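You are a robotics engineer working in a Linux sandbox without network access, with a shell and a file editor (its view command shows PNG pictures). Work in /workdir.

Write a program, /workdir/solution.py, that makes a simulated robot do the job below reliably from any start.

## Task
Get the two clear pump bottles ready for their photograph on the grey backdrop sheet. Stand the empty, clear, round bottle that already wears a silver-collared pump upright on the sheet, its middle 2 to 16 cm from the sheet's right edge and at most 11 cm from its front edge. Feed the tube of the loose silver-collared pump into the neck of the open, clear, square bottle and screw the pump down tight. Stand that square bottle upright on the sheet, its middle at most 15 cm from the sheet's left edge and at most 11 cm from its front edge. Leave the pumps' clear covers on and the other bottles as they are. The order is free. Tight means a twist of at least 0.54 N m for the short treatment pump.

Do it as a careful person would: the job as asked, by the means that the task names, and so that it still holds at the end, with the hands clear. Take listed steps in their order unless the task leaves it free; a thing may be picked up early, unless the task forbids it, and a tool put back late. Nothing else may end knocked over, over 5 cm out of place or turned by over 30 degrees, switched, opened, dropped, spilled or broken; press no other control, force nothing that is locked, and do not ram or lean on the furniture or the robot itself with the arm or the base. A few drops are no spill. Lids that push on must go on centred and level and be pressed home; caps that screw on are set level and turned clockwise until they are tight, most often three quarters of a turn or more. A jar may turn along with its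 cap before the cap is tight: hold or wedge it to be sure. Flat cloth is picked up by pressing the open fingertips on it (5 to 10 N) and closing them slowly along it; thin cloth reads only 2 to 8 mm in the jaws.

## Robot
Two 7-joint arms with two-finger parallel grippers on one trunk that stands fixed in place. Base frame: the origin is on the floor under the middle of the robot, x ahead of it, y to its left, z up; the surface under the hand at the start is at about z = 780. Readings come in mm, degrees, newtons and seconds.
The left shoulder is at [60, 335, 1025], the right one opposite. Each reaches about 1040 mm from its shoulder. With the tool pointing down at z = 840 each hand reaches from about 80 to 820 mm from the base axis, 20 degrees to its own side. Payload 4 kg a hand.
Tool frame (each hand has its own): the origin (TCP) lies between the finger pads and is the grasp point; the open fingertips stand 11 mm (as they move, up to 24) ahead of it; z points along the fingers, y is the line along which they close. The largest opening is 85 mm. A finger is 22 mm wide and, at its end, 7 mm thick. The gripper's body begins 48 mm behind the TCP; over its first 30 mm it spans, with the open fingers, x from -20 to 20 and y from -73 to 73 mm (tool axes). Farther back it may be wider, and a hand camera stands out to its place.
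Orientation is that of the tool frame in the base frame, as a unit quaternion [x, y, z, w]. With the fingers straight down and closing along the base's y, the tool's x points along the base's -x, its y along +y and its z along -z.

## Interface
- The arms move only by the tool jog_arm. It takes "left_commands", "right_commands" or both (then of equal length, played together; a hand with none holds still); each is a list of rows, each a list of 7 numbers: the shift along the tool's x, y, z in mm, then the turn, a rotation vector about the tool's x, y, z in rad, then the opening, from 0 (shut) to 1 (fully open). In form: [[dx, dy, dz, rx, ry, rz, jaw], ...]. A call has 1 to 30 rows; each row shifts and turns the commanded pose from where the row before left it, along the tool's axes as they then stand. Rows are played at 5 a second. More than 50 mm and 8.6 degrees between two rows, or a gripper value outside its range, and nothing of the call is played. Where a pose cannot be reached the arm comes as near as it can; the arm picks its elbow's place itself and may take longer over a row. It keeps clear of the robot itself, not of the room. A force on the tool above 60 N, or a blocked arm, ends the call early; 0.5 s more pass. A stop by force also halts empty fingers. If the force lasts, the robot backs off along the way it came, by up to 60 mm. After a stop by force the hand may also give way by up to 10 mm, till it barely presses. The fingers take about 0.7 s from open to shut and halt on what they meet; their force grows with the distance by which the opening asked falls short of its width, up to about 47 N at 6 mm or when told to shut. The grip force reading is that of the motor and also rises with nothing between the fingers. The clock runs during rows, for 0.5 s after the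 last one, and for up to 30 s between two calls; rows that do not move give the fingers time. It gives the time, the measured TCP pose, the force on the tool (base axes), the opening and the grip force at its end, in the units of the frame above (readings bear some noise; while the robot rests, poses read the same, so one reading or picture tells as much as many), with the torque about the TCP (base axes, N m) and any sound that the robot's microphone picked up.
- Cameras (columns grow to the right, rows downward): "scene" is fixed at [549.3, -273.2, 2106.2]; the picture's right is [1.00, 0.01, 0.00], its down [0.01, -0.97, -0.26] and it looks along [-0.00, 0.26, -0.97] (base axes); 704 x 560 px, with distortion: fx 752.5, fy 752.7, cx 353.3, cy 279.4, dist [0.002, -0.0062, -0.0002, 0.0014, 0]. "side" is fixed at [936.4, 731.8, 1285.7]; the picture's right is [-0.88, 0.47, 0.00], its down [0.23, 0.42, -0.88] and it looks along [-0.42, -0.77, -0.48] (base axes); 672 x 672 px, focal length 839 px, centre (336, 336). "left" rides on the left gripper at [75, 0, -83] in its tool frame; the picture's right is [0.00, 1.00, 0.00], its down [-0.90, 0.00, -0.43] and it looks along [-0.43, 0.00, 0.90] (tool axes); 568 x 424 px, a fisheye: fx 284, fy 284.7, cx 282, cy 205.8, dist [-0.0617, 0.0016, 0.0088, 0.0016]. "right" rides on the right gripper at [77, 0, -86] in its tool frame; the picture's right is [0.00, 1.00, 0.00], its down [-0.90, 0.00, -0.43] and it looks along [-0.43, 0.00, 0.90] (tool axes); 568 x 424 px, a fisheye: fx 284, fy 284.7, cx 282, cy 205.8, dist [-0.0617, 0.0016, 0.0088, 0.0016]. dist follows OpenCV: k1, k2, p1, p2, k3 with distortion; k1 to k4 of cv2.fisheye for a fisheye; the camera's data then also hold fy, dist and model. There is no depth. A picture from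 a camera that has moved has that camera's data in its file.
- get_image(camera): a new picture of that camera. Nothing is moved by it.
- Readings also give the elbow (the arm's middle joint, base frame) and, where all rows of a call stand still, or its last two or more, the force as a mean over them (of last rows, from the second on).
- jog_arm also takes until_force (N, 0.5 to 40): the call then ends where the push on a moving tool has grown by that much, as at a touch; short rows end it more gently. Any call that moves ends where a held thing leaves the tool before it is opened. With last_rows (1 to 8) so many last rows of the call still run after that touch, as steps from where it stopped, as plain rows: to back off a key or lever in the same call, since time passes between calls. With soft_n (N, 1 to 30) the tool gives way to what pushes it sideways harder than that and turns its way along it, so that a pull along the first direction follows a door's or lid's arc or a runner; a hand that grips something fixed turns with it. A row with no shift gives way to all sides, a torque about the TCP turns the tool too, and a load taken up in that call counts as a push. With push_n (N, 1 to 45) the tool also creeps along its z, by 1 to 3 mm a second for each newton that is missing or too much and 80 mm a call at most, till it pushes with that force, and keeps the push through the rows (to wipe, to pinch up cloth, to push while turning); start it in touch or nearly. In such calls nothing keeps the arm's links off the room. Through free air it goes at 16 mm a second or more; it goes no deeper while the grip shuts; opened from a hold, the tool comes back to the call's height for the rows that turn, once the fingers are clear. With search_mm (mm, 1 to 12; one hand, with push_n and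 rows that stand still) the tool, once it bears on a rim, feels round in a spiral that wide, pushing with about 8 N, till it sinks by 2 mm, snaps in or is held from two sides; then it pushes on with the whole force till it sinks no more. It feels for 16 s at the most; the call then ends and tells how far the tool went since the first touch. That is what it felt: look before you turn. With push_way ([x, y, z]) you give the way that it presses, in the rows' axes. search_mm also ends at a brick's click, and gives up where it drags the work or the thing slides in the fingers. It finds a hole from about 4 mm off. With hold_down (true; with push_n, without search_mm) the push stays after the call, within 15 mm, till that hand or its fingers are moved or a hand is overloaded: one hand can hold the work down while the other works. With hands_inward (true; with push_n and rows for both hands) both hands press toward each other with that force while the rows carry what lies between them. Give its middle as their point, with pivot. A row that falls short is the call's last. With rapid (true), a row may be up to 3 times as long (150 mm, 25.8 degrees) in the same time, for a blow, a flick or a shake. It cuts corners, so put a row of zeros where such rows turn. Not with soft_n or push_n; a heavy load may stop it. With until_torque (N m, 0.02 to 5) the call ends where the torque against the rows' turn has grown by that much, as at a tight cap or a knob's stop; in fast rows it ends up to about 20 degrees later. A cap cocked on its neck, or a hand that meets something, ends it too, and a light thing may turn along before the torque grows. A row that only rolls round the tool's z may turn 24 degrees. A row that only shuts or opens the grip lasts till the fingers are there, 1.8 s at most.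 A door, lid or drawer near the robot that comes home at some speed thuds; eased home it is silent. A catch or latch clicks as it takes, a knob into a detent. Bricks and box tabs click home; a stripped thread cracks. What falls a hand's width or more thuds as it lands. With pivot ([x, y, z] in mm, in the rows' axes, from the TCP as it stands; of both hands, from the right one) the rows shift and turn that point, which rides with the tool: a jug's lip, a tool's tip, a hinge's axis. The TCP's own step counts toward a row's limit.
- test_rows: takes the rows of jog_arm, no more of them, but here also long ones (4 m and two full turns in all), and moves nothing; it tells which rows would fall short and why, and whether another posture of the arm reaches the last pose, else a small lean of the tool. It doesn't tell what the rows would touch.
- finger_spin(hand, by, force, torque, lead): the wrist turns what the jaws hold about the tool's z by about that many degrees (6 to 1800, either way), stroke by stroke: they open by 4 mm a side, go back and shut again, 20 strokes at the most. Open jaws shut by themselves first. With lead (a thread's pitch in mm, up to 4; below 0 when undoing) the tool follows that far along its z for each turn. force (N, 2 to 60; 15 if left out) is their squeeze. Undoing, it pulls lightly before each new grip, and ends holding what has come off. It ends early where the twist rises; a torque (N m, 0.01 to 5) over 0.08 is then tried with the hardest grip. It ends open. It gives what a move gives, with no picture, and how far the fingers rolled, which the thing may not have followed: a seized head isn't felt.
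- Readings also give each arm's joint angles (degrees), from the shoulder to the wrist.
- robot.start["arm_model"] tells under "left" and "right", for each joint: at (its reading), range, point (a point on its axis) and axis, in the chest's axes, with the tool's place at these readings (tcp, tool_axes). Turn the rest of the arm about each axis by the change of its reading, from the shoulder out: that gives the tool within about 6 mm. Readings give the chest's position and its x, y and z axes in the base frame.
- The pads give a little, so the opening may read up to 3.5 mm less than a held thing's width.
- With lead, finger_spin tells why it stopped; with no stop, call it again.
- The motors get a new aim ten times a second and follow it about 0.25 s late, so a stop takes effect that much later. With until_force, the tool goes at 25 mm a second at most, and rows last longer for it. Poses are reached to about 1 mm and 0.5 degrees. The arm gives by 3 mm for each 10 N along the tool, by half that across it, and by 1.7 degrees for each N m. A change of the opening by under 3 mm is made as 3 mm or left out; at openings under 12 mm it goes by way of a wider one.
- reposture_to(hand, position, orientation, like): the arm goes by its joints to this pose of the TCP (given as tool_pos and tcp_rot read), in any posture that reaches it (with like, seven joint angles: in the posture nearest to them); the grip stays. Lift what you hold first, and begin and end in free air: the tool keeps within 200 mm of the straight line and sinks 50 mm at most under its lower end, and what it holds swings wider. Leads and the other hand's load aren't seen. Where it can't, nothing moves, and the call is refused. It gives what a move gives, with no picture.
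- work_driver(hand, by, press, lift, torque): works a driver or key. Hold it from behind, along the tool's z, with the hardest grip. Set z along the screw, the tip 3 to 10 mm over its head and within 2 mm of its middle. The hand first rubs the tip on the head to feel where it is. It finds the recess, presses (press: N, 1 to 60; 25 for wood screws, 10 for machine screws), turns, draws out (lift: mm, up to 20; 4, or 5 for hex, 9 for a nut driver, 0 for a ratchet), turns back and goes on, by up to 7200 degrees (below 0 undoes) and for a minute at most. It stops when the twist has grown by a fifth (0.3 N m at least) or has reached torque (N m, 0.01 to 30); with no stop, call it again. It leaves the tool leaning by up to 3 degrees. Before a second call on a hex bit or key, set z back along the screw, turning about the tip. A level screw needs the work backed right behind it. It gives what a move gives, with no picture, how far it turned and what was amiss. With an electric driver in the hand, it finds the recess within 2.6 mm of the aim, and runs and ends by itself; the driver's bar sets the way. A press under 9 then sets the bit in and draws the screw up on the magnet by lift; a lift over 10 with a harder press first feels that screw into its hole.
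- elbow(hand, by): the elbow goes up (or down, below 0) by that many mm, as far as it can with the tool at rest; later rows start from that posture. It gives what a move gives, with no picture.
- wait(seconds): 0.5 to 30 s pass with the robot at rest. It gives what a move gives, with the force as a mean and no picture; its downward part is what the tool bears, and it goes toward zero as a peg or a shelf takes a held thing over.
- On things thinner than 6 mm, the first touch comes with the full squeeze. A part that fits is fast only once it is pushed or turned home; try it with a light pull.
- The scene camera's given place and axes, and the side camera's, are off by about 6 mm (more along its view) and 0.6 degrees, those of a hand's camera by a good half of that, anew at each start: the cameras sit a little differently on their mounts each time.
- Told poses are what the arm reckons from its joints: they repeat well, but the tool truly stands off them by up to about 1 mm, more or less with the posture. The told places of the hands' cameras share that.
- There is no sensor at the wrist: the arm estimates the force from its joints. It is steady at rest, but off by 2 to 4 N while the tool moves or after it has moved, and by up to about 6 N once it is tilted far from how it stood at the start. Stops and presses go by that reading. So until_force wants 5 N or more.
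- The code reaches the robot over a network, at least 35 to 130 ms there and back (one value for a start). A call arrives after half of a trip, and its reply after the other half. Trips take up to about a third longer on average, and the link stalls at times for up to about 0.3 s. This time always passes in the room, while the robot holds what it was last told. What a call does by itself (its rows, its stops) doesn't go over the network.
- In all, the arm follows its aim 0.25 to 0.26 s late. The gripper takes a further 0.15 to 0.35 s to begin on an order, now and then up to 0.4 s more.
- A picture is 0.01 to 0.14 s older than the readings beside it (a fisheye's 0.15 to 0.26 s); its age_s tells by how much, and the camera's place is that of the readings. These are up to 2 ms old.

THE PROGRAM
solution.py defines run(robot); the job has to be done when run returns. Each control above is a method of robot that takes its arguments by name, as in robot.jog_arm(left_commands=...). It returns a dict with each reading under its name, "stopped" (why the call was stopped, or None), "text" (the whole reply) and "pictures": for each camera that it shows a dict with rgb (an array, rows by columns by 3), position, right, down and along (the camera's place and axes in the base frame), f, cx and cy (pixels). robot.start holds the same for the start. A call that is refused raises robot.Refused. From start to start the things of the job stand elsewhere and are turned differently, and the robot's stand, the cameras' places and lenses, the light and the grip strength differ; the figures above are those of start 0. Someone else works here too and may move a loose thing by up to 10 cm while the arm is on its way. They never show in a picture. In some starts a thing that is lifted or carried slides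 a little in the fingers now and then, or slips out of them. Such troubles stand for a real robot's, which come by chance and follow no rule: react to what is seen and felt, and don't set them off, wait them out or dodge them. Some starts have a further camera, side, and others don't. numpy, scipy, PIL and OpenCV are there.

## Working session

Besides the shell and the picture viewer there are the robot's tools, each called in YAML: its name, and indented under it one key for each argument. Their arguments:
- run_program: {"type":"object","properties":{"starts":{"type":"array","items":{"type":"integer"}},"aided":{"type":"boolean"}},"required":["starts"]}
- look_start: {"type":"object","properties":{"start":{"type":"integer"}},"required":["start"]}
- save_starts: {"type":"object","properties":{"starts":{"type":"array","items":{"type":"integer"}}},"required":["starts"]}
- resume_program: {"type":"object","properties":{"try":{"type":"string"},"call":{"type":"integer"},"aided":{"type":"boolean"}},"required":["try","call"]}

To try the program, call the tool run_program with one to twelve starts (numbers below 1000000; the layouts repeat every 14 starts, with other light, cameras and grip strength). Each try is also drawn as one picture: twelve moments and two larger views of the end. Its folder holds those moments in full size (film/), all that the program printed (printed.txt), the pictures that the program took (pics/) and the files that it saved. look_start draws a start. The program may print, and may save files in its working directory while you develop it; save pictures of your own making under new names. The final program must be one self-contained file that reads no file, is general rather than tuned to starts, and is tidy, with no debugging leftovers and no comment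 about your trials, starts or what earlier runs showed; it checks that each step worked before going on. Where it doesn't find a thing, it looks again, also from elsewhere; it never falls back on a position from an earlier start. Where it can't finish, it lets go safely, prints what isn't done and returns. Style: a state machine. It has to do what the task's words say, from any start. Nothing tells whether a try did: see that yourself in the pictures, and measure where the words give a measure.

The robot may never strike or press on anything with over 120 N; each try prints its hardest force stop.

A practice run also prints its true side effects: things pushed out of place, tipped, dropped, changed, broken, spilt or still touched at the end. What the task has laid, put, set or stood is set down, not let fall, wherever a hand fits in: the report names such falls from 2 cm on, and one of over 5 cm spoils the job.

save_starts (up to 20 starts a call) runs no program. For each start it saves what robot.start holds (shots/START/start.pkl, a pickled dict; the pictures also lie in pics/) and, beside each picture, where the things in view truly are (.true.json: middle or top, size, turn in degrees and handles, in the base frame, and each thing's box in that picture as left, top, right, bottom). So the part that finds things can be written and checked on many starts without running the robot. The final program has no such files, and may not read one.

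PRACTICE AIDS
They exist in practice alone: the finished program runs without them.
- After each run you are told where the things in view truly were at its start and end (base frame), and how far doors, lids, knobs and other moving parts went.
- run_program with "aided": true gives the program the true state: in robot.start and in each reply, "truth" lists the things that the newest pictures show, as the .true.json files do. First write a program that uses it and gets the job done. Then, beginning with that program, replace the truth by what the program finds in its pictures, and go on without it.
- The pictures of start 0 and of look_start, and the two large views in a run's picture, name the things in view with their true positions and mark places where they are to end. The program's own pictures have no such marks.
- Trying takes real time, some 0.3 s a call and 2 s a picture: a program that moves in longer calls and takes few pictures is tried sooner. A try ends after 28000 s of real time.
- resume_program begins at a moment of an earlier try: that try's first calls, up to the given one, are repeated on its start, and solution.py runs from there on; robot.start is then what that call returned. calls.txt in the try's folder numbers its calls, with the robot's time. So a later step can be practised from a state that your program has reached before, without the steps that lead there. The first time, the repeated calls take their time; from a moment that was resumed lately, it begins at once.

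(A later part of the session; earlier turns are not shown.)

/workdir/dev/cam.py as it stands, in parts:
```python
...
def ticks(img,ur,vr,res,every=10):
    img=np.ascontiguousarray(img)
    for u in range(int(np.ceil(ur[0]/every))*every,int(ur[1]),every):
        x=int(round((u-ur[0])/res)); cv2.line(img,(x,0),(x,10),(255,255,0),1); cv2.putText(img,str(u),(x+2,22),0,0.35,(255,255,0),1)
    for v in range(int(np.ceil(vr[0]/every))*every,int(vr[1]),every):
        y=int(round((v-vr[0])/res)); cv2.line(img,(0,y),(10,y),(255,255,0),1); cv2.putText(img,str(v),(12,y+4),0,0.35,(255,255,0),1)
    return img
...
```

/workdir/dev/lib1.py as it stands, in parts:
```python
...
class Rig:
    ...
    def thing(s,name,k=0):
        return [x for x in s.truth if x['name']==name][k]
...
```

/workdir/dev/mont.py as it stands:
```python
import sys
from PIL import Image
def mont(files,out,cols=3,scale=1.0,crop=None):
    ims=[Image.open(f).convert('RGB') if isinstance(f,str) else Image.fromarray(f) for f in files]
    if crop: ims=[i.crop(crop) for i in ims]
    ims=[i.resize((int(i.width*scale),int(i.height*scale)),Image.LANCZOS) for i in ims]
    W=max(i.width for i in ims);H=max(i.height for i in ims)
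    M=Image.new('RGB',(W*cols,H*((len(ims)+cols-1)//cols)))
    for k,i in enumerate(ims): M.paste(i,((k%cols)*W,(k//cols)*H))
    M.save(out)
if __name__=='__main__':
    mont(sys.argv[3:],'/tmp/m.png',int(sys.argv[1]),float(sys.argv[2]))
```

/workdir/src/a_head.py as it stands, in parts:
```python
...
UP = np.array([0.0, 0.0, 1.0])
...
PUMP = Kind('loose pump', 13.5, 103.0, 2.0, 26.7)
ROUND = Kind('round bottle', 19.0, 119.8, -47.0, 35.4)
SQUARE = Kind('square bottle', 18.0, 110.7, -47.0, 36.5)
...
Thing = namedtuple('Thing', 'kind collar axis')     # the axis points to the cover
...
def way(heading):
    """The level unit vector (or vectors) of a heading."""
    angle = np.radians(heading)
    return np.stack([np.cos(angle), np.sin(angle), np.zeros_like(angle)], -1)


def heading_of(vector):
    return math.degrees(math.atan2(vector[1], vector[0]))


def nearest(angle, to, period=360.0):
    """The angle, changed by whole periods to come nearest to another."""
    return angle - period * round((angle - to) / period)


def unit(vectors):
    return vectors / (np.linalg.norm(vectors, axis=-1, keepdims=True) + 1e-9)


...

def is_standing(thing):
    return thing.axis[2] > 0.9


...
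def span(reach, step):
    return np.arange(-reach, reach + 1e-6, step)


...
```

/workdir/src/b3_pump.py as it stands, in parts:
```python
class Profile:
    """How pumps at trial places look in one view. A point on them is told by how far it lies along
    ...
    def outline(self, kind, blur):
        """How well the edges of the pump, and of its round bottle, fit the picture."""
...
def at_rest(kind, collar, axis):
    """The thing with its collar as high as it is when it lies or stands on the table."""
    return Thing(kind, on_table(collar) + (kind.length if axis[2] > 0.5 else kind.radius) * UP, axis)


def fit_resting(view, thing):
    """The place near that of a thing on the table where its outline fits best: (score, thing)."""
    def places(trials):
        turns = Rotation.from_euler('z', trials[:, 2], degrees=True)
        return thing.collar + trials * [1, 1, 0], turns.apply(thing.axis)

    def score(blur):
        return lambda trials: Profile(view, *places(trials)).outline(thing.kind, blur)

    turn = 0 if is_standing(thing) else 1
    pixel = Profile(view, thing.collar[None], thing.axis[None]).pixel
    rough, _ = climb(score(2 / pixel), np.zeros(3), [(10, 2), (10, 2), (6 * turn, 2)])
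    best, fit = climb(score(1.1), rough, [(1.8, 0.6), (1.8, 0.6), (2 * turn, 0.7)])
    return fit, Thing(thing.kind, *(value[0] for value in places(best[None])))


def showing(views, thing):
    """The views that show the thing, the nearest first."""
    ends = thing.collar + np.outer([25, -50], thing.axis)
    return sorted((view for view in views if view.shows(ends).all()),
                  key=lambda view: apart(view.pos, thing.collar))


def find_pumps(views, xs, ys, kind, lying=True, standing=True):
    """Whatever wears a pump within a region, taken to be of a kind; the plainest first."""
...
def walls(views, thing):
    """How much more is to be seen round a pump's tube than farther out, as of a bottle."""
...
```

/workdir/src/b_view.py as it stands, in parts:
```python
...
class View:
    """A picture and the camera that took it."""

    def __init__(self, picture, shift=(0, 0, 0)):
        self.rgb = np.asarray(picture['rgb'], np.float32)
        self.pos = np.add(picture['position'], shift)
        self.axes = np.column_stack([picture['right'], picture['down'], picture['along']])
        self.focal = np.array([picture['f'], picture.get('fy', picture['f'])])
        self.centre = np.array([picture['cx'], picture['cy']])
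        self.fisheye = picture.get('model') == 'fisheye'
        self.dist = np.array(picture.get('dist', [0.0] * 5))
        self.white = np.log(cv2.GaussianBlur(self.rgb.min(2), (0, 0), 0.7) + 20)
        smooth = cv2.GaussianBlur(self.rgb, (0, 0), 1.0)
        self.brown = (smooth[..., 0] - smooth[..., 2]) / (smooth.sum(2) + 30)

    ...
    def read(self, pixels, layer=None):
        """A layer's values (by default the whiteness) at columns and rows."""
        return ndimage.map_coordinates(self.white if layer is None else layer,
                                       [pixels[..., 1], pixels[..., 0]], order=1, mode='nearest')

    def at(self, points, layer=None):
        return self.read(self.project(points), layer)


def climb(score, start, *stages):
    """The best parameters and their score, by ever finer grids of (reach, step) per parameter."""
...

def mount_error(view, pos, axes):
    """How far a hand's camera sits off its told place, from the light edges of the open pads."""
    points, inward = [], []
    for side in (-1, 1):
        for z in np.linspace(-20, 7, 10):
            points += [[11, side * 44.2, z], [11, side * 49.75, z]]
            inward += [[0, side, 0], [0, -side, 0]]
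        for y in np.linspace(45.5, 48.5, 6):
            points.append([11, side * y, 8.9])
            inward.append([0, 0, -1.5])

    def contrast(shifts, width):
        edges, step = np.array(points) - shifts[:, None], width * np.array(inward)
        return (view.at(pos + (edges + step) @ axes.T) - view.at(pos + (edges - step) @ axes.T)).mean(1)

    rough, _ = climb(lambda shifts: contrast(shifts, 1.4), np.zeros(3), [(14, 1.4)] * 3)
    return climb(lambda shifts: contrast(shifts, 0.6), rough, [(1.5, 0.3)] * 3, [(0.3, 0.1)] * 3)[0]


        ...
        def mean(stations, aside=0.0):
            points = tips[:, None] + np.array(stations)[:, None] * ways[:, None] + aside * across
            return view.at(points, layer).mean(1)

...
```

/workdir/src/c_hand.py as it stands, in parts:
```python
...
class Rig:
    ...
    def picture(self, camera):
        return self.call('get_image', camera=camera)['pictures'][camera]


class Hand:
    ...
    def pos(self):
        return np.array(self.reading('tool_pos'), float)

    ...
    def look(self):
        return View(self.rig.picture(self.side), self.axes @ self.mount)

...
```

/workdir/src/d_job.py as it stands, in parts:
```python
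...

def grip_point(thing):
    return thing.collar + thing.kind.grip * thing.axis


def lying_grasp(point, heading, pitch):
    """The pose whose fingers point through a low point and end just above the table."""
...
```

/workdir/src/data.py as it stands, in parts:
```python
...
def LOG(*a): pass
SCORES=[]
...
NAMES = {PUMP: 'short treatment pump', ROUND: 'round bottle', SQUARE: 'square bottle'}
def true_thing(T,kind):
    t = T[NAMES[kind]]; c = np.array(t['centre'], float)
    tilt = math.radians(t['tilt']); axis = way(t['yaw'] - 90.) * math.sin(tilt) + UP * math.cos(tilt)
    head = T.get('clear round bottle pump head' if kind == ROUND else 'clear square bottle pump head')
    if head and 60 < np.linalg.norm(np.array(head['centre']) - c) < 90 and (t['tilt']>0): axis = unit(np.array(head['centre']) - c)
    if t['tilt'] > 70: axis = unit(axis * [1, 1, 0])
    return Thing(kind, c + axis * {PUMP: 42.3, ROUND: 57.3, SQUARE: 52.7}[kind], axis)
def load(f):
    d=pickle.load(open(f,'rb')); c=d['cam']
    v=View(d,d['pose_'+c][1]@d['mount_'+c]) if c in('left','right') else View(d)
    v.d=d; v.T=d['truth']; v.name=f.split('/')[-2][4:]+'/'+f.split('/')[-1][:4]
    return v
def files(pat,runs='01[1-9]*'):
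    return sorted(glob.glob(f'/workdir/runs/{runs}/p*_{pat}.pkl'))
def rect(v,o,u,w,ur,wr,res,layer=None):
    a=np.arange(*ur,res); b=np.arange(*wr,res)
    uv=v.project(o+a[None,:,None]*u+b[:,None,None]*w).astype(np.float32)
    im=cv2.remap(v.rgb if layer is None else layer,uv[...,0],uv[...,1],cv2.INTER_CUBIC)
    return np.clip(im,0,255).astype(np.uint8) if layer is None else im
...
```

```bash
cd /workdir/src; cat > /tmp/t7.py <<'E'
exec(open('/workdir/src/data.py').read())
for pat,kind in (('fetch_pump_right',PUMP),('move_lying_right',ROUND),('stand_lying_right',ROUND)):
  for r in sorted(glob.glob('/workdir/runs/01[1-9]*')):
    fs=files(pat,os.path.basename(r))
    if not fs: continue
    v=load(fs[0]); th=true_thing(v.T,kind); SCORES.clear(); t=time.time()
    F=find_pumps([v],th.collar[0]+span(130,2.5),th.collar[1]+span(130,2.5),kind,standing=False)
    if not F: print(v.name,'none'); continue
    s,f=fit_resting(v,F[0]._replace(collar=at_rest(*F[0]).collar)); e=f.collar-th.collar
    print(pat[:7],v.name,np.round(SCORES,1),'%.1f'%s,'along %.1f across %.1f turn %.1f'%(e@th.axis,e@np.cross(UP,th.axis),nearest(heading_of(f.axis)-heading_of(th.axis),0)),'w %.2f'%walls([v],f),'%.1fs'%(time.time()-t))
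E
python3 /tmp/t7.py
```

```text
fetch_p start1/p009 [6.5] 4.5 along 0.6 across 0.0 turn -0.5 w -0.00 0.3s
fetch_p start2/p009 [6.5] 4.5 along -0.2 across 0.4 turn -0.4 w -0.00 0.3s
fetch_p start4/p009 [6.6] 4.6 along 1.4 across 0.2 turn -1.2 w -0.00 0.3s
fetch_p start4/p009 [6.7] 4.7 along 0.8 across 0.2 turn -1.2 w -0.00 0.3s
fetch_p start5/p009 [6.7] 4.7 along -0.6 across -1.2 turn -0.5 w -0.01 0.2s
fetch_p start10/p009 [6.6] 4.6 along 0.1 across 0.7 turn -1.3 w 0.01 0.2s
fetch_p start11/p009 [6.6] 4.6 along -0.6 across -0.8 turn -0.5 w -0.00 0.3s
fetch_p start12/p009 [6.9] 4.9 along 0.0 across 0.7 turn 0.2 w -0.00 0.3s
fetch_p start13/p009 [6.8] 4.7 along 0.9 across -0.3 turn -0.4 w 0.02 0.3s
fetch_p start14/p009 [6.8] 4.8 along 0.9 across 0.2 turn 0.2 w -0.00 0.3s
fetch_p start6/p009 [6.7] 4.7 along 0.0 across -0.6 turn -1.3 w -0.00 0.3s
fetch_p start7/p009 [6.8] 4.8 along -0.6 across 0.4 turn 0.2 w 0.00 0.3s
fetch_p start9/p009 [6.7] 4.7 along 0.1 across -0.3 turn -0.4 w 0.01 0.4s
move_ly start4/p026 [6.1] 5.4 along 0.5 across 2.3 turn -0.4 w 0.51 0.5s
move_ly start5/p026 [6.2] 5.5 along -0.2 across 1.2 turn -0.4 w 0.53 0.6s
move_ly start11/p026 [5.9] 5.4 along 2.7 across 1.7 turn -0.3 w 0.55 0.6s
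move_ly start13/p026 [6.] 5.2 along 5.1 across -3.4 turn -0.3 w 0.49 0.5s
move_ly start14/p026 [6.1] 5.2 along 1.4 across 2.6 turn 0.4 w 0.53 0.6s
move_ly start7/p026 [6.] 5.4 along 3.6 across -0.9 turn -0.3 w 0.50 0.5s
move_ly start9/p026 [6.1] 5.2 along 2.0 across -2.8 turn -0.4 w 0.49 0.5s
stand_l start4/p032 [5.8] 5.2 along -2.5 across 2.0 turn 0.4 w 0.64 0.3s
stand_l start5/p032 [5.9] 5.4 along 6.3 across 2.6 turn 0.6 w 0.61 0.4s
stand_l start11/p032 [6.2] 5.4 along 2.9 across 1.3 turn -0.5 w 0.58 0.3s
stand_l start13/p032 [6.2] 5.5 along -0.8 across -4.6 turn -0.9 w 0.58 0.2s
stand_l start14/p032 [6.1] 5.6 along 2.0 across 1.7 turn -0.2 w 0.57 0.3s
stand_l start7/p032 [6.5] 5.5 along 3.4 across -0.9 turn -0.5 w 0.59 0.3s
stand_l start9/p032 [6.] 5.3 along 2.9 across -3.6 turn -0.9 w 0.58 0.3s
```

```bash
cd /workdir/src; cat > /tmp/v5.py <<'E'
exec(open('/workdir/src/data.py').read())
r='013_start13'
fs=[files('fetch_pump_right',r)[1],files('feed_tube_right',r)[0],files('stand_lying_right',r)[1],files('stand_lying_right',r)[2],files('screw_left',r)[0],files('screw_left',r)[1],files('stand_square_left',r)[0],files('stand_square_left',r)[1],files('screw_left','013_start10')[0]]
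mont([np.clip(load(f).rgb,0,255).astype(np.uint8) for f in fs],'/tmp/m.png',cols=3,scale=0.9)
E
python3 /tmp/v5.py; grep -h "SLID\|MOVED" ../runs/01[23]*/log.txt | cut -c1-130
```

```text
!! t64 feed_tube SLID short treatment pump [ 0. -0.  4.] now [568.0, 31.0, 853.0] 105.0 0 hands [18, 49]
!! t30 hold_square MOVED square bottle [-3. -1.  0.] now [560.0, 30.0, 838.0] -161.0 0 hands [5, 361]
!! t60 feed_tube SLID short treatment pump [ 1. -1.  3.] now [560.0, 32.0, 853.0] 105.0 1 hands [18, 50]
!! t124 stand_square SLID square bottle [-1. -0. -4.] now [713.0, 170.0, 850.0] -130.0 1 hands [3, 439]
!! t201 stand_lying MOVED round bottle [ 3.  2. -1.] now [708.0, -275.0, 843.0] 56.0 2 hands [516, 66]
!! t111 make_room MOVED short treatment pump [18.  6. -2.] now [530.0, 34.0, 869.0] 36.0 7 hands [3, 342]
!! t111 make_room MOVED square bottle [7. 2. 1.] now [520.0, 31.0, 839.0] 20.0 7 hands [36, 368]
!! t119 let_go MOVED short treatment pump [-18.  -4.   1.] now [511.0, 30.0, 870.0] 32.0 16 hands [126, 343]
!! t119 let_go MOVED square bottle [-7. -2. -1.] now [512.0, 29.0, 838.0] 20.0 0 hands [155, 367]Traceback (most recent call last):
  File "/tmp/v5.py", line 3, in <module>
    fs=[files('fetch_pump_right',r)[1],files('feed_tube_right',r)[0],files('stand_lying_right',r)[1],files('stand_lying_right',r)[2],files('screw_left',r)[0],files('screw_left',r)[1],files('stand_square_left',r)[0],files('stand_square_left',r)[1],files('screw_left','013_start10')[0]]
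                                                                                                                                                                                                                                                       ~~~~~~~~~~~~~~~~~~~~~~~~~~~~~~~~~^^^
IndexError: list index out of range
```

View /tmp/m.png

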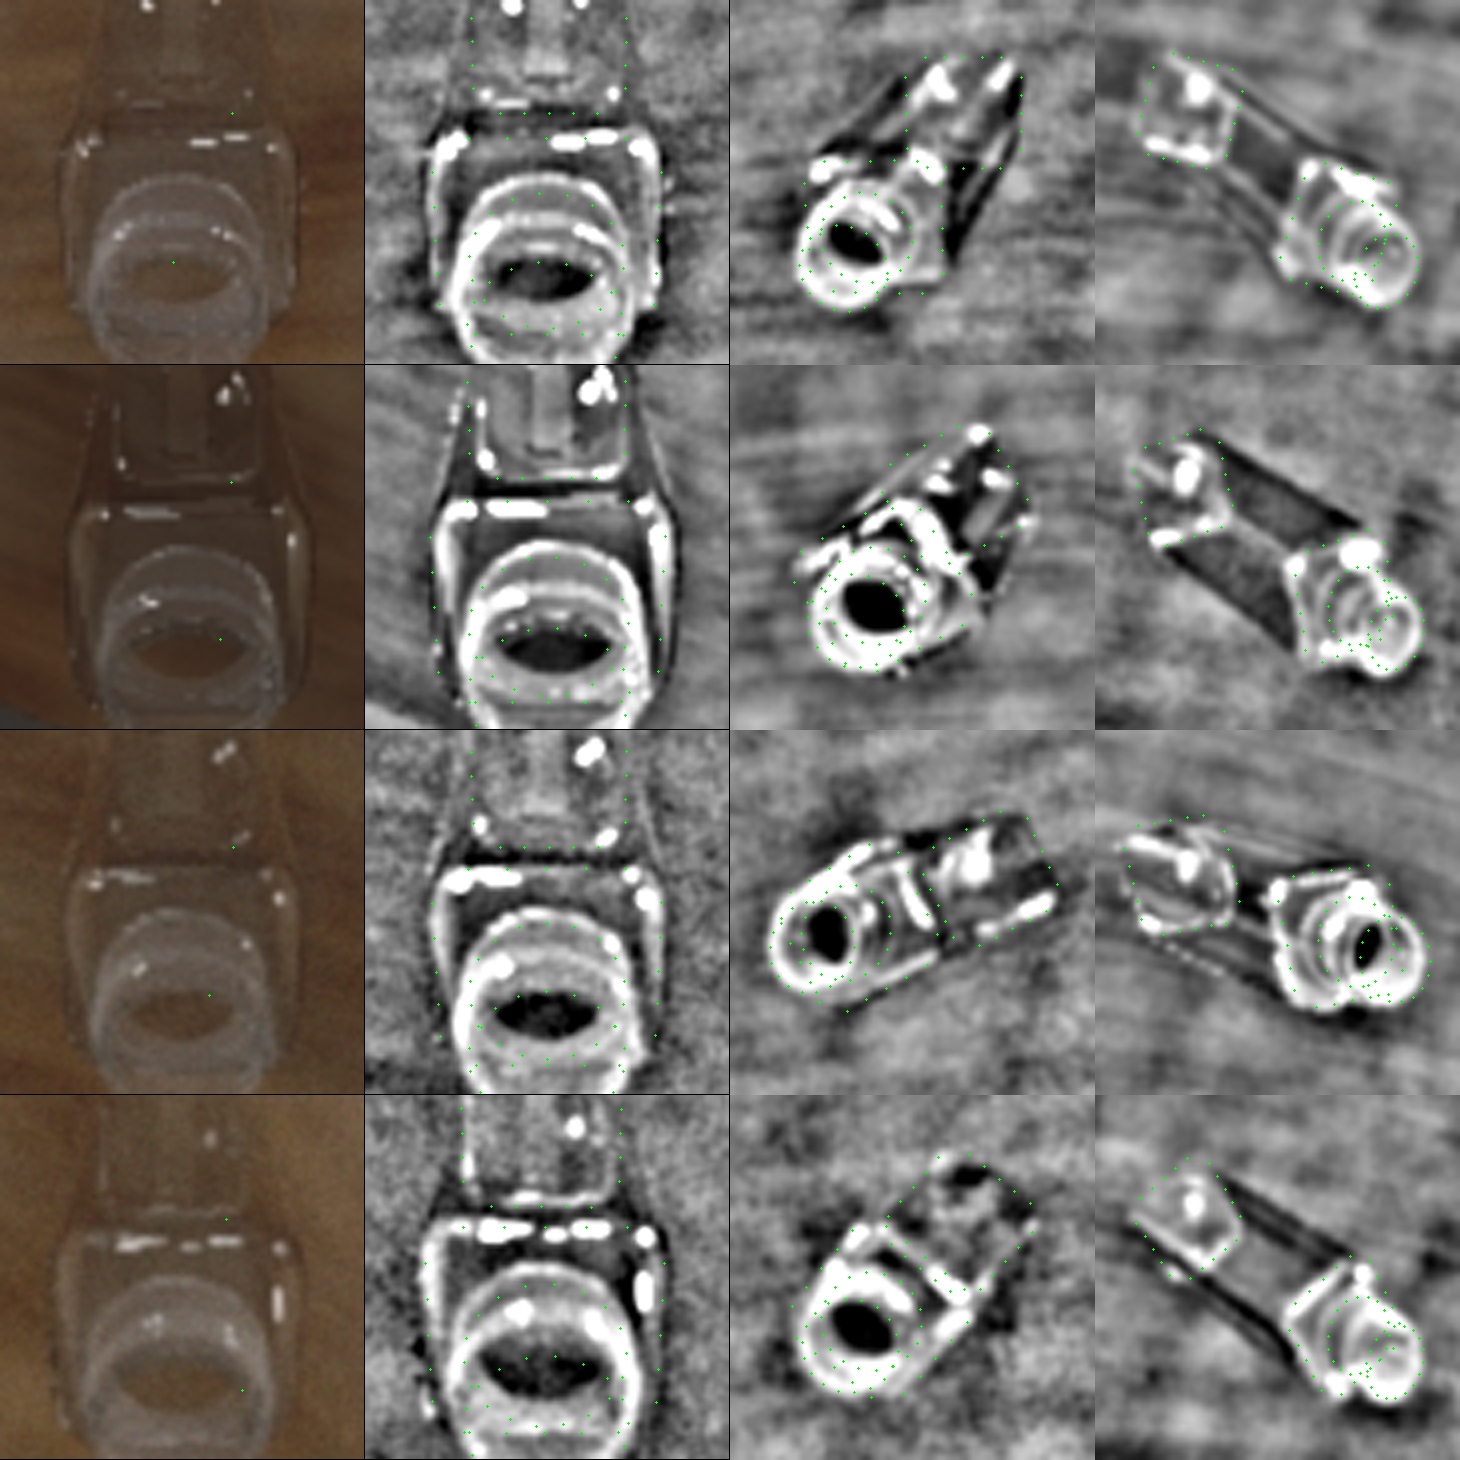

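```bash
cd /workdir/src; sed -i "s/,files('screw_left','013_start10')\[0\]\]/,files('feed_tube_left','013_start10')[-1]]/" /tmp/v5.py; python3 /tmp/v5.py; cat > /tmp/v6.py <<'E'
exec(open('/workdir/src/data.py').read())
ims=[]
for r in ['013_start13','012_start5','013_start9']:
    v=load(files('stand_lying_right',r)[0]); th=true_thing(v.T,ROUND); s,f=fit_resting(v,th)
    print(v.T['round bottle'],v.T.get('clear round bottle pump head'),np.round(th.collar,1),np.round(f.collar,1),v.pos.round(),v.d['mount_right'])
    for x in (th,f):
        ac=unit(np.cross(x.axis,x.collar-v.pos)); ims.append(ticks(rect(v,x.collar,x.axis,ac,(-135,55),(-32,32),0.3),(-135,55),(-32,32),0.3,10))
mont(ims,'/tmp/m2.png',cols=2)
E
python3 /tmp/v6.py
```

```text
{'name': 'round bottle', 'centre': [538.0, -173.0, 798.0], 'size': [38.0, 38.0, 125.0], 'yaw': 110.0, 'tilt': 90, 'foot_top_z': [776.0, 821.0]} {'name': 'clear round bottle pump head', 'centre': [616.0, -144.0, 798.0], 'handles': [[623.0, -142.0, 798.0]], 'moves': 'slides', 'axis': [-0.94, -0.35, 0.0], 'now': -0.0, 'shut_open': [0.0, 5.0]} [ 591.7 -153.   798. ] [ 593.5 -157.   798. ] [ 595. -153. 1000.] [ 0.6 -0.6 -1.7]
{'name': 'round bottle', 'centre': [538.0, -174.0, 798.0], 'size': [38.0, 38.0, 125.0], 'yaw': 110.0, 'tilt': 90, 'foot_top_z': [776.0, 821.0]} {'name': 'clear round bottle pump head', 'centre': [616.0, -146.0, 798.0], 'handles': [[623.0, -143.0, 798.0]], 'moves': 'slides', 'axis': [-0.94, -0.34, 0.0], 'now': -0.0, 'shut_open': [0.0, 5.0]} [ 591.9 -154.6  798. ] [ 593.3 -152.4  798. ] [ 593. -154.  985.] [-3.6  0.5 12.3]
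{'name': 'round bottle', 'centre': [538.0, -173.0, 798.0], 'size': [38.0, 38.0, 125.0], 'yaw': 110.0, 'tilt': 90, 'foot_top_z': [776.0, 821.0]} {'name': 'clear round bottle pump head', 'centre': [616.0, -145.0, 798.0], 'handles': [[623.0, -143.0, 798.0]], 'moves': 'slides', 'axis': [-0.94, -0.34, 0.0], 'now': -0.0, 'shut_open': [0.0, 5.0]} [ 591.9 -153.6  798. ] [ 595.9 -156.2  798. ] [ 596. -152. 1005.] [ 1.8 -1.3 -6.6]
```

View /tmp/m.png

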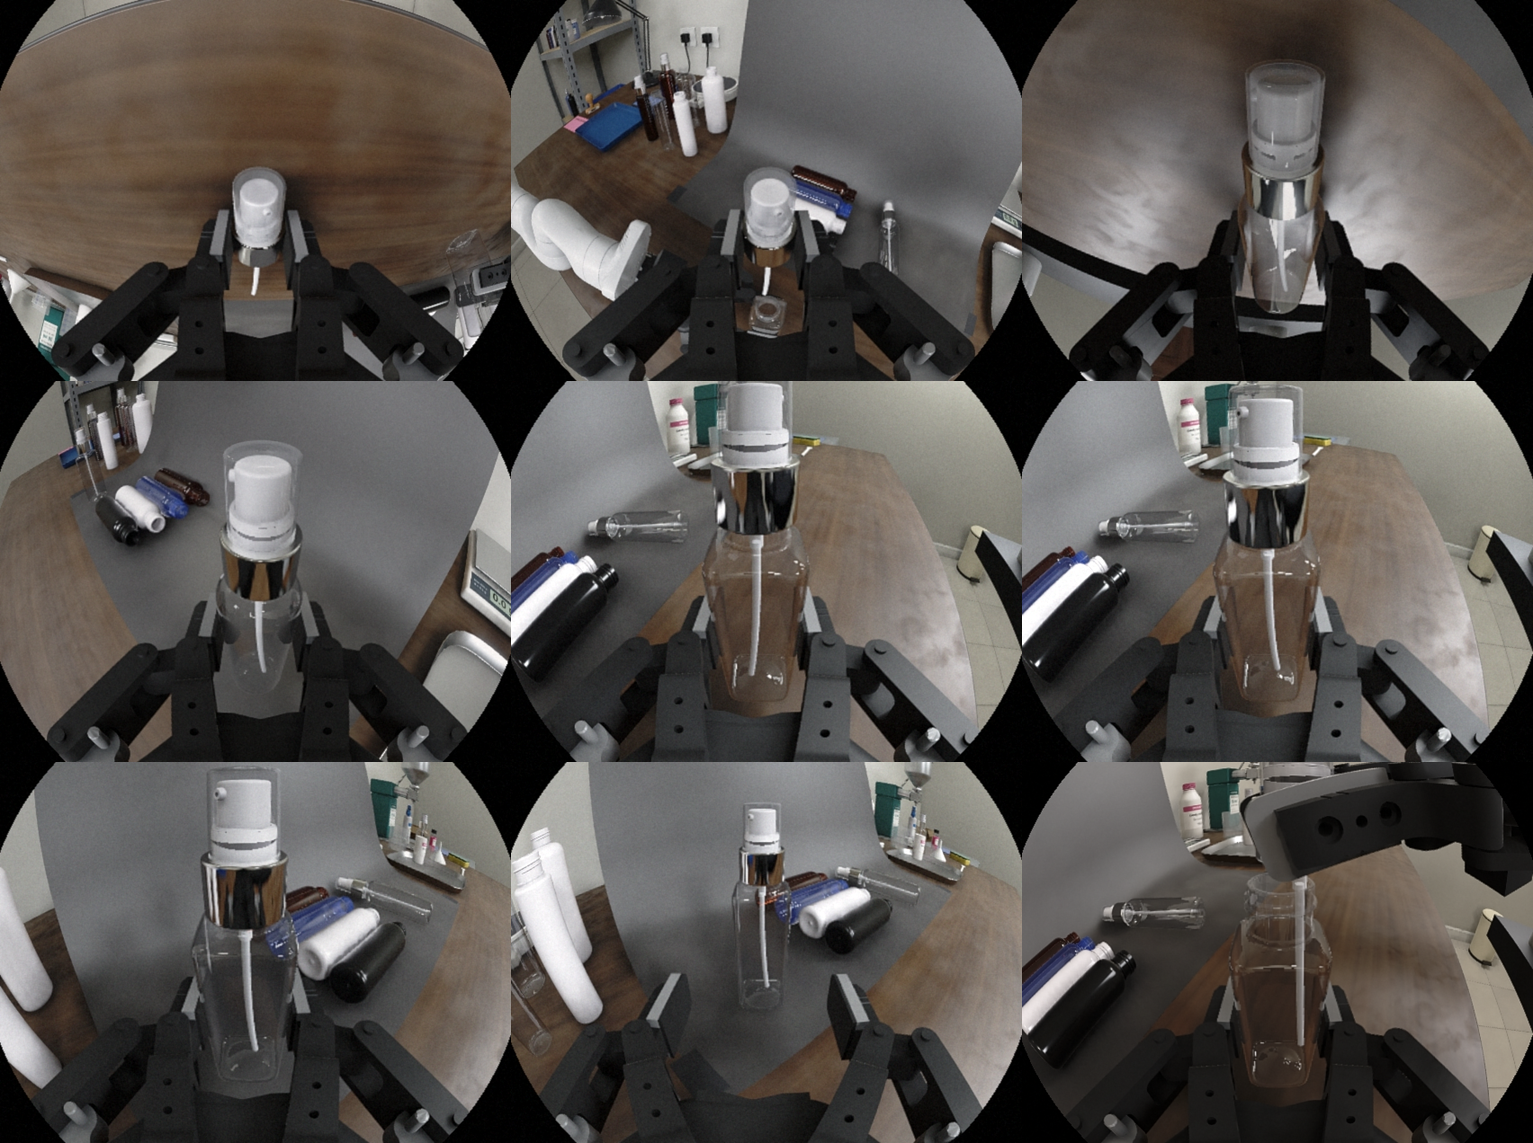

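View /tmp/m2.png

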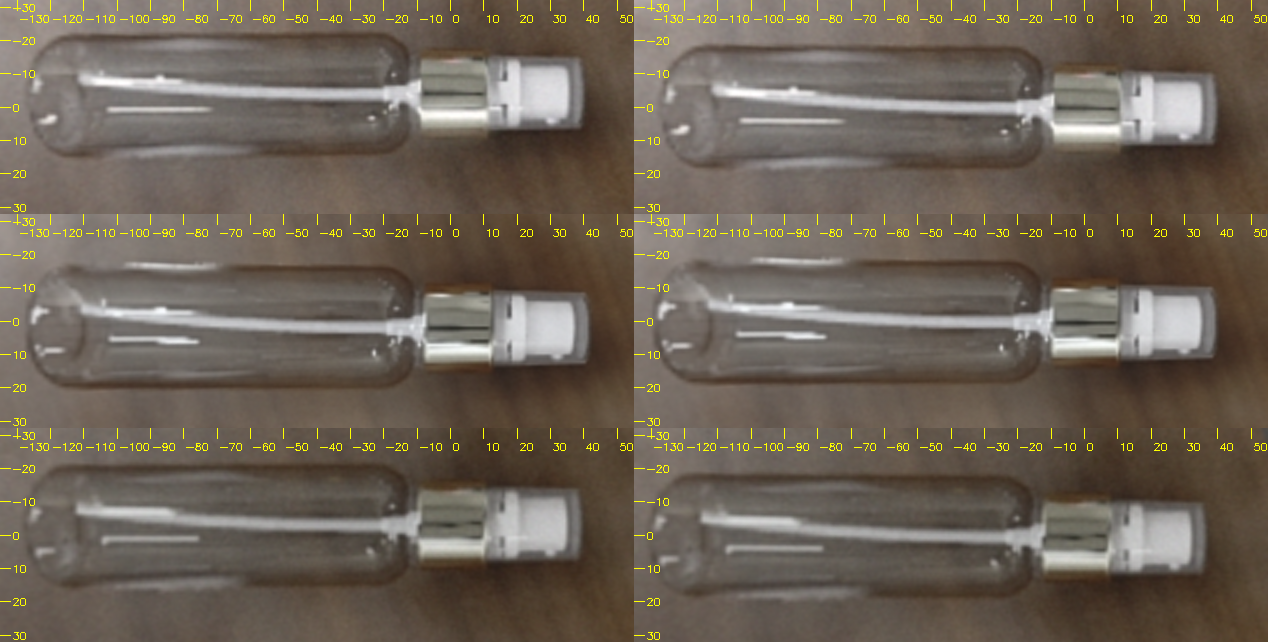

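```bash
cd /workdir/src; cat > /tmp/t8.py <<'E'
exec(open('/workdir/src/data.py').read())
np.set_printoptions(precision=2,suppress=True)
for r in ['013_start13','012_start5','013_start9']:
    for f in [files('survey_right',r)[0],files('fetch_pump_right',r)[0],files('feed_tube_right',r)[0],files('move_lying_right',r)[0],files('stand_lying_right',r)[0],files('stand_lying_right',r)[2]]:
        v=load(f); p,A=v.d['pose_right']
        print(v.name,(np.array(v.d['position'])-p)@A,Rotation.from_matrix(A.T@v.axes).as_rotvec(degrees=True),v.d.get('age_s'),v.d['gap_right'],v.d['mount_right'])
E
python3 /tmp/t8.py; grep -A14 "== stand_lying" ../runs/013_start13/log.txt | cut -c1-170
```

```text
start13/p003 [ 76.69  -1.04 -85.91] [-20.05 -19.97  88.56] 0.163 85.2 [ 0.6 -0.6 -1.7]
start13/p009 [ 76.5   -1.21 -86.11] [-20.01 -19.97  88.42] 0.18 60.0 [ 0.6 -0.6 -1.7]
start13/p012 [ 76.5    1.   -86.56] [-19.97 -19.94  88.42] 0.187 27.2 [ 0.6 -0.6 -1.7]
start13/p026 [ 77.02   1.   -86.31] [-19.95 -19.98  88.44] 0.168 60.5 [ 0.6 -0.6 -1.7]
start13/p032 [ 76.33   1.02 -86.23] [-19.99 -19.95  88.44] 0.188 60.5 [ 0.6 -0.6 -1.7]
start13/p034 [ 76.48   0.82 -86.87] [-20.04 -19.9   88.43] 0.188 35.5 [ 0.6 -0.6 -1.7]
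start5/p003 [ 76.1    0.9  -85.79] [-19.95 -19.9   88.45] 0.202 85.1 [-3.6  0.5 12.3]
start5/p009 [ 75.9    0.88 -86.  ] [-20.06 -19.88  88.43] 0.206 60.5 [-3.6  0.5 12.3]
start5/p012 [ 77.34  -0.52 -85.17] [-20.01 -20.01  88.39] 0.204 26.0 [-3.6  0.5 12.3]
start5/p026 [ 77.56  -0.64 -85.91] [-19.97 -20.09  88.43] 0.202 60.5 [-3.6  0.5 12.3]
start5/p032 [ 78.12  -0.75 -85.87] [-19.96 -20.14  88.39] 0.203 60.5 [-3.6  0.5 12.3]
start5/p034 [ 77.22  -0.31 -84.95] [-20.01 -19.87  88.52] 0.208 35.2 [-3.6  0.5 12.3]
start9/p003 [ 76.53  -0.81 -86.19] [-19.9  -20.08  88.32] 0.212 85.1 [ 1.8 -1.3 -6.6]
start9/p009 [ 76.57  -0.5  -86.05] [-19.94 -20.08  88.38] 0.241 60.3 [ 1.8 -1.3 -6.6]
start9/p012 [ 76.67   1.16 -85.9 ] [-20.07 -20.1   88.23] 0.222 27.4 [ 1.8 -1.3 -6.6]
start9/p026 [ 76.72   0.77 -86.11] [-20.02 -19.83  88.32] 0.239 60.3 [ 1.8 -1.3 -6.6]
start9/p032 [ 76.6    0.66 -86.12] [-20.14 -19.91  88.37] 0.23 59.9 [ 1.8 -1.3 -6.6]
start9/p034 [ 76.4    0.69 -86.18] [-20.13 -19.91  88.26] 0.221 35.5 [ 1.8 -1.3 -6.6]
== stand_lying
t188 r [ 541.6 -178.6 1028.5] 60 90 F [0.2, 0.4, 0.0] gap 60.5 J [8, 29, -16, 72, 8, 80, 37]   
t190 r [ 522.3 -179.   912.4] 20 90 F [0.6, 0.6, 0.0] gap 60.5 J [14, 32, -7, 90, 4, 59, -1]   
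  pic 32 right
t192 r [ 560.3 -164.5  836.7] 20 110 F [0.2, 1.5, 1.4] gap 60.5 J [16, 56, -5, 59, 4, 85, -1]   
t194 r [ 551.4 -167.4  806.7] 20 110 F [-0.6, 1.2, 2.2] gap 60.5 J [16, 57, -5, 63, 4, 80, -1]   
t196 r [ 551.6 -167.4  806.8] 20 110 F [-0.9, 1.3, 1.2] gap 35.5 J [16, 57, -5, 63, 4, 80, -1]   
  pic 33 right
t200 r [ 711.8 -221.3  873.2] 45 20 F [0.1, -0.1, -3.7] gap 35.5 J [-50, 81, -68, 103, 26, -6, 59]   
      in hand round bottle [-10.4  -0.1  13.1] 56.0 0
  pic 34 right
t202 r [ 712.  -221.8  856.8] 45 20 F [0.1, 0.8, -2.4] gap 35.5 J [-50, 84, -68, 102, 27, -6, 60] stopped in row 8 (right hand): the force on the tool changed by as much 
      in hand round bottle [-9.9 -0.6 13.2] 56.0 0
t203 r [ 711.3 -222.2  857. ] 45 20 F [-0.4, 0.5, -3.3] gap 70.5 J [-50, 83, -67, 103, 26, -7, 59]   
t205 r [ 662.  -272.   871.9] 45 20 F [0.9, 0.4, -4.4] gap 70.5 J [-60, 82, -70, 110, 28, -3, 60]   
```

```bash
cd /workdir/src; python3 - <<'E'
s=open('b_view.py').read()
s=s.replace("def __init__(self, picture, shift=(0, 0, 0)):","def __init__(self, picture, pos=None):").replace("self.pos = np.add(picture['position'], shift)","self.pos = np.array(picture['position'] if pos is None else pos)")
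s=s.replace('''def mount_error(view, pos, axes):
    """How far a hand's camera sits off its told place, from the light edges of the open pads."""''','''def camera_mount(view, pos, axes):
    """Where a hand's camera truly sits in the tool frame, from the light edges of the open pads."""''')
s=s.replace('''    return climb(lambda shifts: contrast(shifts, 0.6), rough, [(1.5, 0.3)] * 3, [(0.3, 0.1)] * 3)[0]''','''    shift, _ = climb(lambda shifts: contrast(shifts, 0.6), rough, [(1.5, 0.3)] * 3, [(0.3, 0.1)] * 3)
    return (view.pos - pos) @ axes + shift''')
open('b_view.py','w').write(s)
s=open('c_hand.py').read()
s=s.replace("mount_error(","camera_mount(").replace("View(self.rig.picture(self.side), self.axes @ self.mount)","View(self.rig.picture(self.side), self.pos + self.axes @ self.mount)")
open('c_hand.py','w').write(s)
s=open('d_job.py').read()
g='''def grip_point(thing):
    return thing.collar + thing.kind.grip * thing.axis


'''
s=s.replace(g,''); open('d_job.py','w').write(s)
s=open('a_head.py').read(); s=s.replace("def is_standing(",g+"def is_standing("); open('a_head.py','w').write(s)
s=open('b3_pump.py').read()
old=s[s.index("def fit_resting("):s.index("def showing(")]
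new='''def fit_pump(view, thing, frame, reach, doubt=0.0):
    """Shifts a thing along a frame's x, y and z and turns it about the frame's z, each within its
    reach, until its outline fits best: (score, thing). `doubt` weighs against large shifts."""
    def places(trials):
        axes = Rotation.from_rotvec(np.radians(trials[:, 3:]) * frame[:, 2]).apply(thing.axis)
        return grip_point(thing) + trials[:, :3] @ frame.T - thing.kind.grip * axes, axes

    def score(blur):
        return lambda trials: (Profile(view, *places(trials)).outline(thing.kind, blur)
                               - doubt * np.sum(trials[:, :3] ** 2, 1))

    pixel = Profile(view, thing.collar[None], thing.axis[None]).pixel
    step = min(3 * pixel, 2.0)
    best, _ = climb(score(step / pixel), np.zeros(4), [(step * round(most / step), step) for most in reach])
    best, fit = climb(score(1.2), best, *[[(part * step * (most > 0), part * step / 2) for most in reach]
                                          for part in (1, 0.5)])
    return fit, Thing(thing.kind, *(value[0] for value in places(best[None])))


def fit_resting(view, thing):
    return fit_pump(view, thing, np.eye(3), (10, 10, 0, 0 if is_standing(thing) else 6))


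'''
s=s.replace(old,new); open('b3_pump.py','w').write(s)
s=open('data.py').read()
s=s.replace("""    v=View(d,d['pose_'+c][1]@d['mount_'+c]) if c in('left','right') else View(d)
""","""    if c in('left','right'):
        m=d['mount_'+c]
        if m[0]<40:
            d0=pickle.load(open(sorted(glob.glob(os.path.dirname(f)+'/p*_survey_'+c+'.pkl'))[0],'rb')); p,A=d0['pose_'+c]; m=m+(np.array(d0['position'])-p)@A
        v=View(d,d['pose_'+c][0]+d['pose_'+c][1]@m)
    else: v=View(d)
""")
s+='''def true_held(T,kind):
    h=T['clear round bottle pump head' if kind==ROUND else 'clear square bottle pump head']; a=-unit(np.array(h['axis'],float))
    return Thing(kind,np.array(T[NAMES[kind]]['centre'],float)+a*{PUMP: 42.3, ROUND: 57.3, SQUARE: 52.7}[kind],a)
'''
open('data.py','w').write(s)
E
cat > /tmp/t9.py <<'E'
exec(open('/workdir/src/data.py').read())
np.set_printoptions(precision=1,suppress=True)
def test(v,side,kind,off,ang):
    p,A=v.d['pose_'+side]; ax=A@np.array([math.sin(math.radians(ang)),0,math.cos(math.radians(ang))])
    g=Thing(kind,p+A@off-kind.grip*ax,ax); t=time.time()
    s,f=fit_pump(v,g,A[:,[2,0,1]],(6,6,0.6,14),float(sys.argv[1])); th=true_held(v.T,kind)
    pit=lambda a:math.degrees(math.atan2((a@A)[0],(a@A)[2]))-ang
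    return '%s %.1f true %s %.1f err %s %.1f  %.1fs'%(v.name,s,((grip_point(th)-grip_point(g))@A)[::2],pit(th.axis),((grip_point(f)-grip_point(th))@A)[::2],pit(f.axis)-pit(th.axis),time.time()-t)
R=[os.path.basename(r) for r in sorted(glob.glob('/workdir/runs/01[23]*'))]
for r in R:
    for f in files('fetch_pump_right',r)[1:2]+files('feed_tube_right',r)[:1]: print('P',test(load(f),'right',PUMP,np.array([0,0,14.4]),110))
for r in R:
    for f in files('stand_lying_right',r)[1:3]: print('R',test(load(f),'right',ROUND,np.array([0,0,9.5]),110))
for r in R:
    for f in files('stand_square_left',r)[:1]: print('S',test(load(f),'left',SQUARE,np.array([8.0,0,3.5]),100))
E
python3 /tmp/t9.py 0.005
```

```text
P start4/p010 3.7 true [ 0.  -0.4] 0.1 err [-0.7 -3.9] -5.1  0.1s
P start4/p012 3.6 true [ 0.6 -1.2] -6.2 err [-0.9 -1.1] 1.6  0.0s
P start5/p010 3.3 true [1.6 0.3] -0.4 err [-1.9 -3.4] -2.0  0.0s
P start5/p012 3.5 true [-1. -2.] -5.0 err [ 1.3 -5.7] -3.6  0.0s
P start10/p010 3.5 true [0.3 0.6] 0.0 err [-0.6 -1.6] -0.4  0.0s
P start10/p012 3.6 true [-0.1 -2.2] -7.5 err [ 1.1 -1.1] 4.2  0.0s
P start11/p010 4.1 true [ 0.7 -0.9] 0.1 err [-1.  -3.7] -7.5  0.0s
P start11/p012 3.7 true [ 1.1 -0.5] 0.1 err [-0.1 -4.8] -4.8  0.0s
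P start12/p010 4.2 true [0.1 0. ] 0.0 err [-0.1 -2.4] -4.1  0.0s
P start12/p012 3.9 true [1.1 0.3] -0.1 err [-0.7 -4. ] -5.1  0.0s
P start13/p010 4.2 true [ 1.1 -0.7] 0.2 err [-0.7 -2.7] -4.6  0.0s
P start13/p012 3.9 true [ 0.7 -0.3] 0.4 err [-0.1 -3.1] -5.2  0.0s
P start14/p010 3.8 true [-0.2  0.1] -0.2 err [-0.5 -2.8] -5.3  0.0s
P start14/p012 3.4 true [ 0.6 -0.4] -0.2 err [-0.2 -3.3] -3.9  0.0s
P start6/p010 3.8 true [ 1.  -0.4] -0.1 err [-1.4 -3.4] -2.3  0.0s
P start6/p012 4.0 true [ 0.7 -0.5] -1.8 err [ 2.7 -2.9] 6.5  0.0s
P start7/p010 4.0 true [ 1.  -0.6] 0.0 err [ 0.4 -3.3] -2.1  0.0s
P start7/p012 3.7 true [ 0.8 -0.4] 0.2 err [ 0.3 -2.8] -4.4  0.0s
P start9/p010 4.0 true [ 0.2 -0.3] -0.3 err [-0.5 -3.6] -4.3  0.0s
P start9/p012 3.7 true [-0.4 -0.9] -0.2 err [ 0.4 -4.1] -4.7  0.0s
R start4/p033 4.3 true [ 0.7 -0.2] 0.0 err [-1.1  2.8] 3.2  0.5s
R start4/p034 4.0 true [-2.1 -6.9] -3.1 err [2.3 7.4] 9.6  0.4s
R start5/p033 3.9 true [-0.5  0.4] 0.1 err [-0.9  1.9] 3.3  0.7s
R start5/p034 4.4 true [-0.5 -6.5] -6.0 err [0.9 5.3] 5.3  0.6s
R start11/p033 3.2 true [ 0.2 -0.1] -0.3 err [3.1 2.8] 6.5  0.5s
R start11/p034 3.9 true [-0.1 -0.2] -0.5 err [2.7 6.4] 8.6  0.4s
R start13/p033 3.5 true [-1.1 -0.8] 0.1 err [4.4 1. ] 4.0  0.3s
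R start13/p034 3.9 true [-0.7  0.1] -0.2 err [-3.  -1.5] -5.1  0.3s
R start14/p033 4.2 true [1.4 0.4] 0.1 err [-2.3  3.7] 2.8  0.4s
R start14/p034 3.5 true [0.9 0.4] 0.1 err [ 0.3 -0.7] 3.8  0.4s
R start7/p033 3.6 true [0.4 0.8] -0.2 err [5.6 0.9] 7.2  0.3s
R start7/p034 4.4 true [-2.9 -5.5] -5.3 err [4.5 9.1] 12.3  0.3s
R start9/p033 3.7 true [-0.2  1.1] 0.1 err [5.3 0.4] 6.0  0.3s
R start9/p034 3.8 true [-0.8  0.9] -0.2 err [ 0.3 -2.2] 2.4  0.3s
S start4/p019 4.4 true [ 1.9 -1.2] -0.3 err [-0.8  3.5] 4.4  0.3s
S start5/p019 4.5 true [ 0.3 -4.9] -0.6 err [-0.3  8. ] 5.7  0.3s
S start11/p019 4.4 true [ 2.  -0.2] -0.2 err [-1.5  1.2] 2.3  0.3s
S start13/p019 4.3 true [2.7 0.5] 0.3 err [-1.   0.9] 2.0  0.3s
S start14/p019 4.3 true [1.2 1. ] 0.3 err [-0.9 -2.3] -1.8  0.5s
S start7/p019 4.0 true [ 2.1 -0.5] 0.1 err [0.5 4.8] 4.2  0.4s
S start9/p019 4.1 true [ 0.9 -1.1] 0.2 err [0.1 0.7] 1.2  0.3s
```

```bash
cd /workdir/src; cat >> b3_pump.py <<'E'


def side_frame(view, point):
    """Axes as columns: up, level to the side, and level along the view of a point."""
    ahead = unit((point - view.pos) * [1, 1, 0])
    return np.column_stack([UP, np.cross(ahead, UP), ahead])


def find_on_neck(view, neck):
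    """The pump as it sits on the neck of the held bottle, if it does."""
    guess = Thing(PUMP, neck + 3 * UP, UP)
    fit, pump = fit_pump(view, guess, side_frame(view, neck), (12, 4, 0, 8))
    LOG('   on neck', round(fit, 2), np.round(pump.collar - neck, 1), np.round(pump.axis, 2))
    SCORES[:] = [fit]
    return pump if fit > 0 else None


def find_by_tube(view, pump, aside):
    """The pump, shifted and tilted toward `aside` as the root of its bent tube tells."""
    down = np.arange(24.0, 92.0, 2.0)

    def score(trials):
        shift, slope, bend = trials.T[..., None]
        offsets = shift + slope * down + bend * ((down - 20) / 80) ** 2
        points = pump.collar - down[:, None] * pump.axis + offsets[..., None] * aside
        left, middle, right = (view.at(points + step * aside) for step in (-2.6, 0, 2.6))
        return np.tanh((middle - np.maximum(left, right)) / 0.4).mean(1)

    (shift, slope, _), plain = climb(score, np.zeros(3), [(8, 1), (0.25, 0.0125), (8, 2)],
                                     [(1, 0.25), (0.025, 0.005), (2, 0.5)])
    SCORES[:] = [plain]
    return Thing(PUMP, pump.collar + shift * aside, unit(pump.axis - slope * aside)) if plain > 0 else None
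E
cat > /tmp/t10.py <<'E'
exec(open('/workdir/src/data.py').read())
np.set_printoptions(precision=1,suppress=True)
R=[os.path.basename(r) for r in sorted(glob.glob('/workdir/runs/01[123]*'))]
for r in R:
    out=[]
    for f in files('screw_left',r)[:2]+files('hold_square_left',r)[1:2]:
        v=load(f); n=v.d['neck']; p=find_on_neck(v,n); th=true_held(v.T,PUMP)
        out.append('%.1f h %.1f true %.1f tilt %.0f'%(SCORES[0],p.collar[2]-n[2],th.collar[2]-n[2],math.degrees(math.acos(p.axis[2]))))
    fs=files('feed_tube_left',r)
    if fs:
        v=load(fs[-1]); th=true_held(v.T,PUMP); p,A=v.d['pose_right']; a=way(30.)
        g=Thing(PUMP,p+A@[0,0,14.4]-2*UP,UP); t=time.time(); f=find_by_tube(v,g,a)
        out.append('tube %.2f z %.0f true %.1f %.1f err %.1f %.1f'%(SCORES[0],th.collar[2]-780,(th.collar-g.collar)@a,math.degrees(th.axis@a),(f.collar-th.collar)@a,math.degrees((f.axis-th.axis)@a)))
    print(r,' | '.join(out))
E
python3 /tmp/t10.py
```

```text
011_start1 2.9 h -2.3 true -0.7 tilt 0 | 3.7 h -6.9 true -5.7 tilt 0 | 1.6 h 2.3 true -103.0 tilt 4 | tube 0.94 z 133 true 1.8 0.0 err -1.8 -1.9
011_start2 3.4 h -1.3 true -0.7 tilt 0 | 3.6 h -5.8 true -5.7 tilt 0 | 1.7 h 0.3 true -102.0 tilt 6 | tube 0.94 z 132 true -1.7 3.3 err -1.8 -3.2
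011_start4 3.0 h -1.8 true -0.7 tilt 0 | 3.7 h -6.4 true -5.7 tilt 0 | 1.5 h 2.6 true -103.0 tilt 7 | tube 0.94 z 134 true -0.3 6.7 err -1.5 -1.4
012_start4 3.5 h -1.4 true -0.7 tilt 0 | 3.9 h -6.3 true -5.7 tilt 0 | 1.6 h 4.6 true -103.0 tilt 7 | tube 0.94 z 134 true -2.4 5.9 err -0.4 0.1
012_start5 3.8 h -1.2 true -0.7 tilt 0 | 3.9 h -6.2 true -5.7 tilt 0 | 1.6 h 5.7 true -103.0 tilt 0 | tube 0.94 z 132 true -2.7 5.1 err 0.2 -1.4
013_start10 1.2 h 1.3 true -103.0 tilt 8 | tube 0.90 z 134 true -5.4 2.6 err -2.1 -1.3
013_start11 3.0 h -1.8 true -0.7 tilt 0 | 3.6 h -6.7 true -5.7 tilt 0 | 1.5 h 4.5 true -102.0 tilt 7 | tube 0.94 z 131 true -0.1 0.0 err -0.2 1.1
013_start12 1.9 h 4.1 true -102.0 tilt 7 | tube 0.62 z 226 true -0.0 -0.3 err 0.5 2.9
013_start13 2.8 h -1.7 true -0.7 tilt 3 | 3.1 h -5.8 true -5.7 tilt 0 | 1.8 h -1.8 true -102.0 tilt 5 | tube 0.96 z 133 true 0.0 0.0 err -1.3 -1.7
013_start14 2.6 h -1.7 true -0.7 tilt 1 | 2.9 h -4.0 true -5.7 tilt 1 | 1.3 h -4.3 true -103.0 tilt 7 | tube 0.94 z 131 true -0.5 0.5 err -1.0 -0.9
013_start6 1.6 h 3.5 true -103.0 tilt 8 | tube 0.96 z 133 true -0.4 2.1 err -0.1 -1.6
013_start7 2.6 h -1.1 true -0.7 tilt 2 | 2.9 h -5.7 true -5.7 tilt 0 | 1.5 h 0.2 true -102.0 tilt 7 | tube 0.93 z 130 true -1.4 1.0 err -3.4 -3.6
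013_start9 3.8 h -0.5 true -0.7 tilt 1 | 4.2 h -5.2 true -5.7 tilt 1 | 1.4 h 7.8 true -102.0 tilt 7 | tube 0.96 z 133 true -0.2 0.5 err -1.0 -1.2
```

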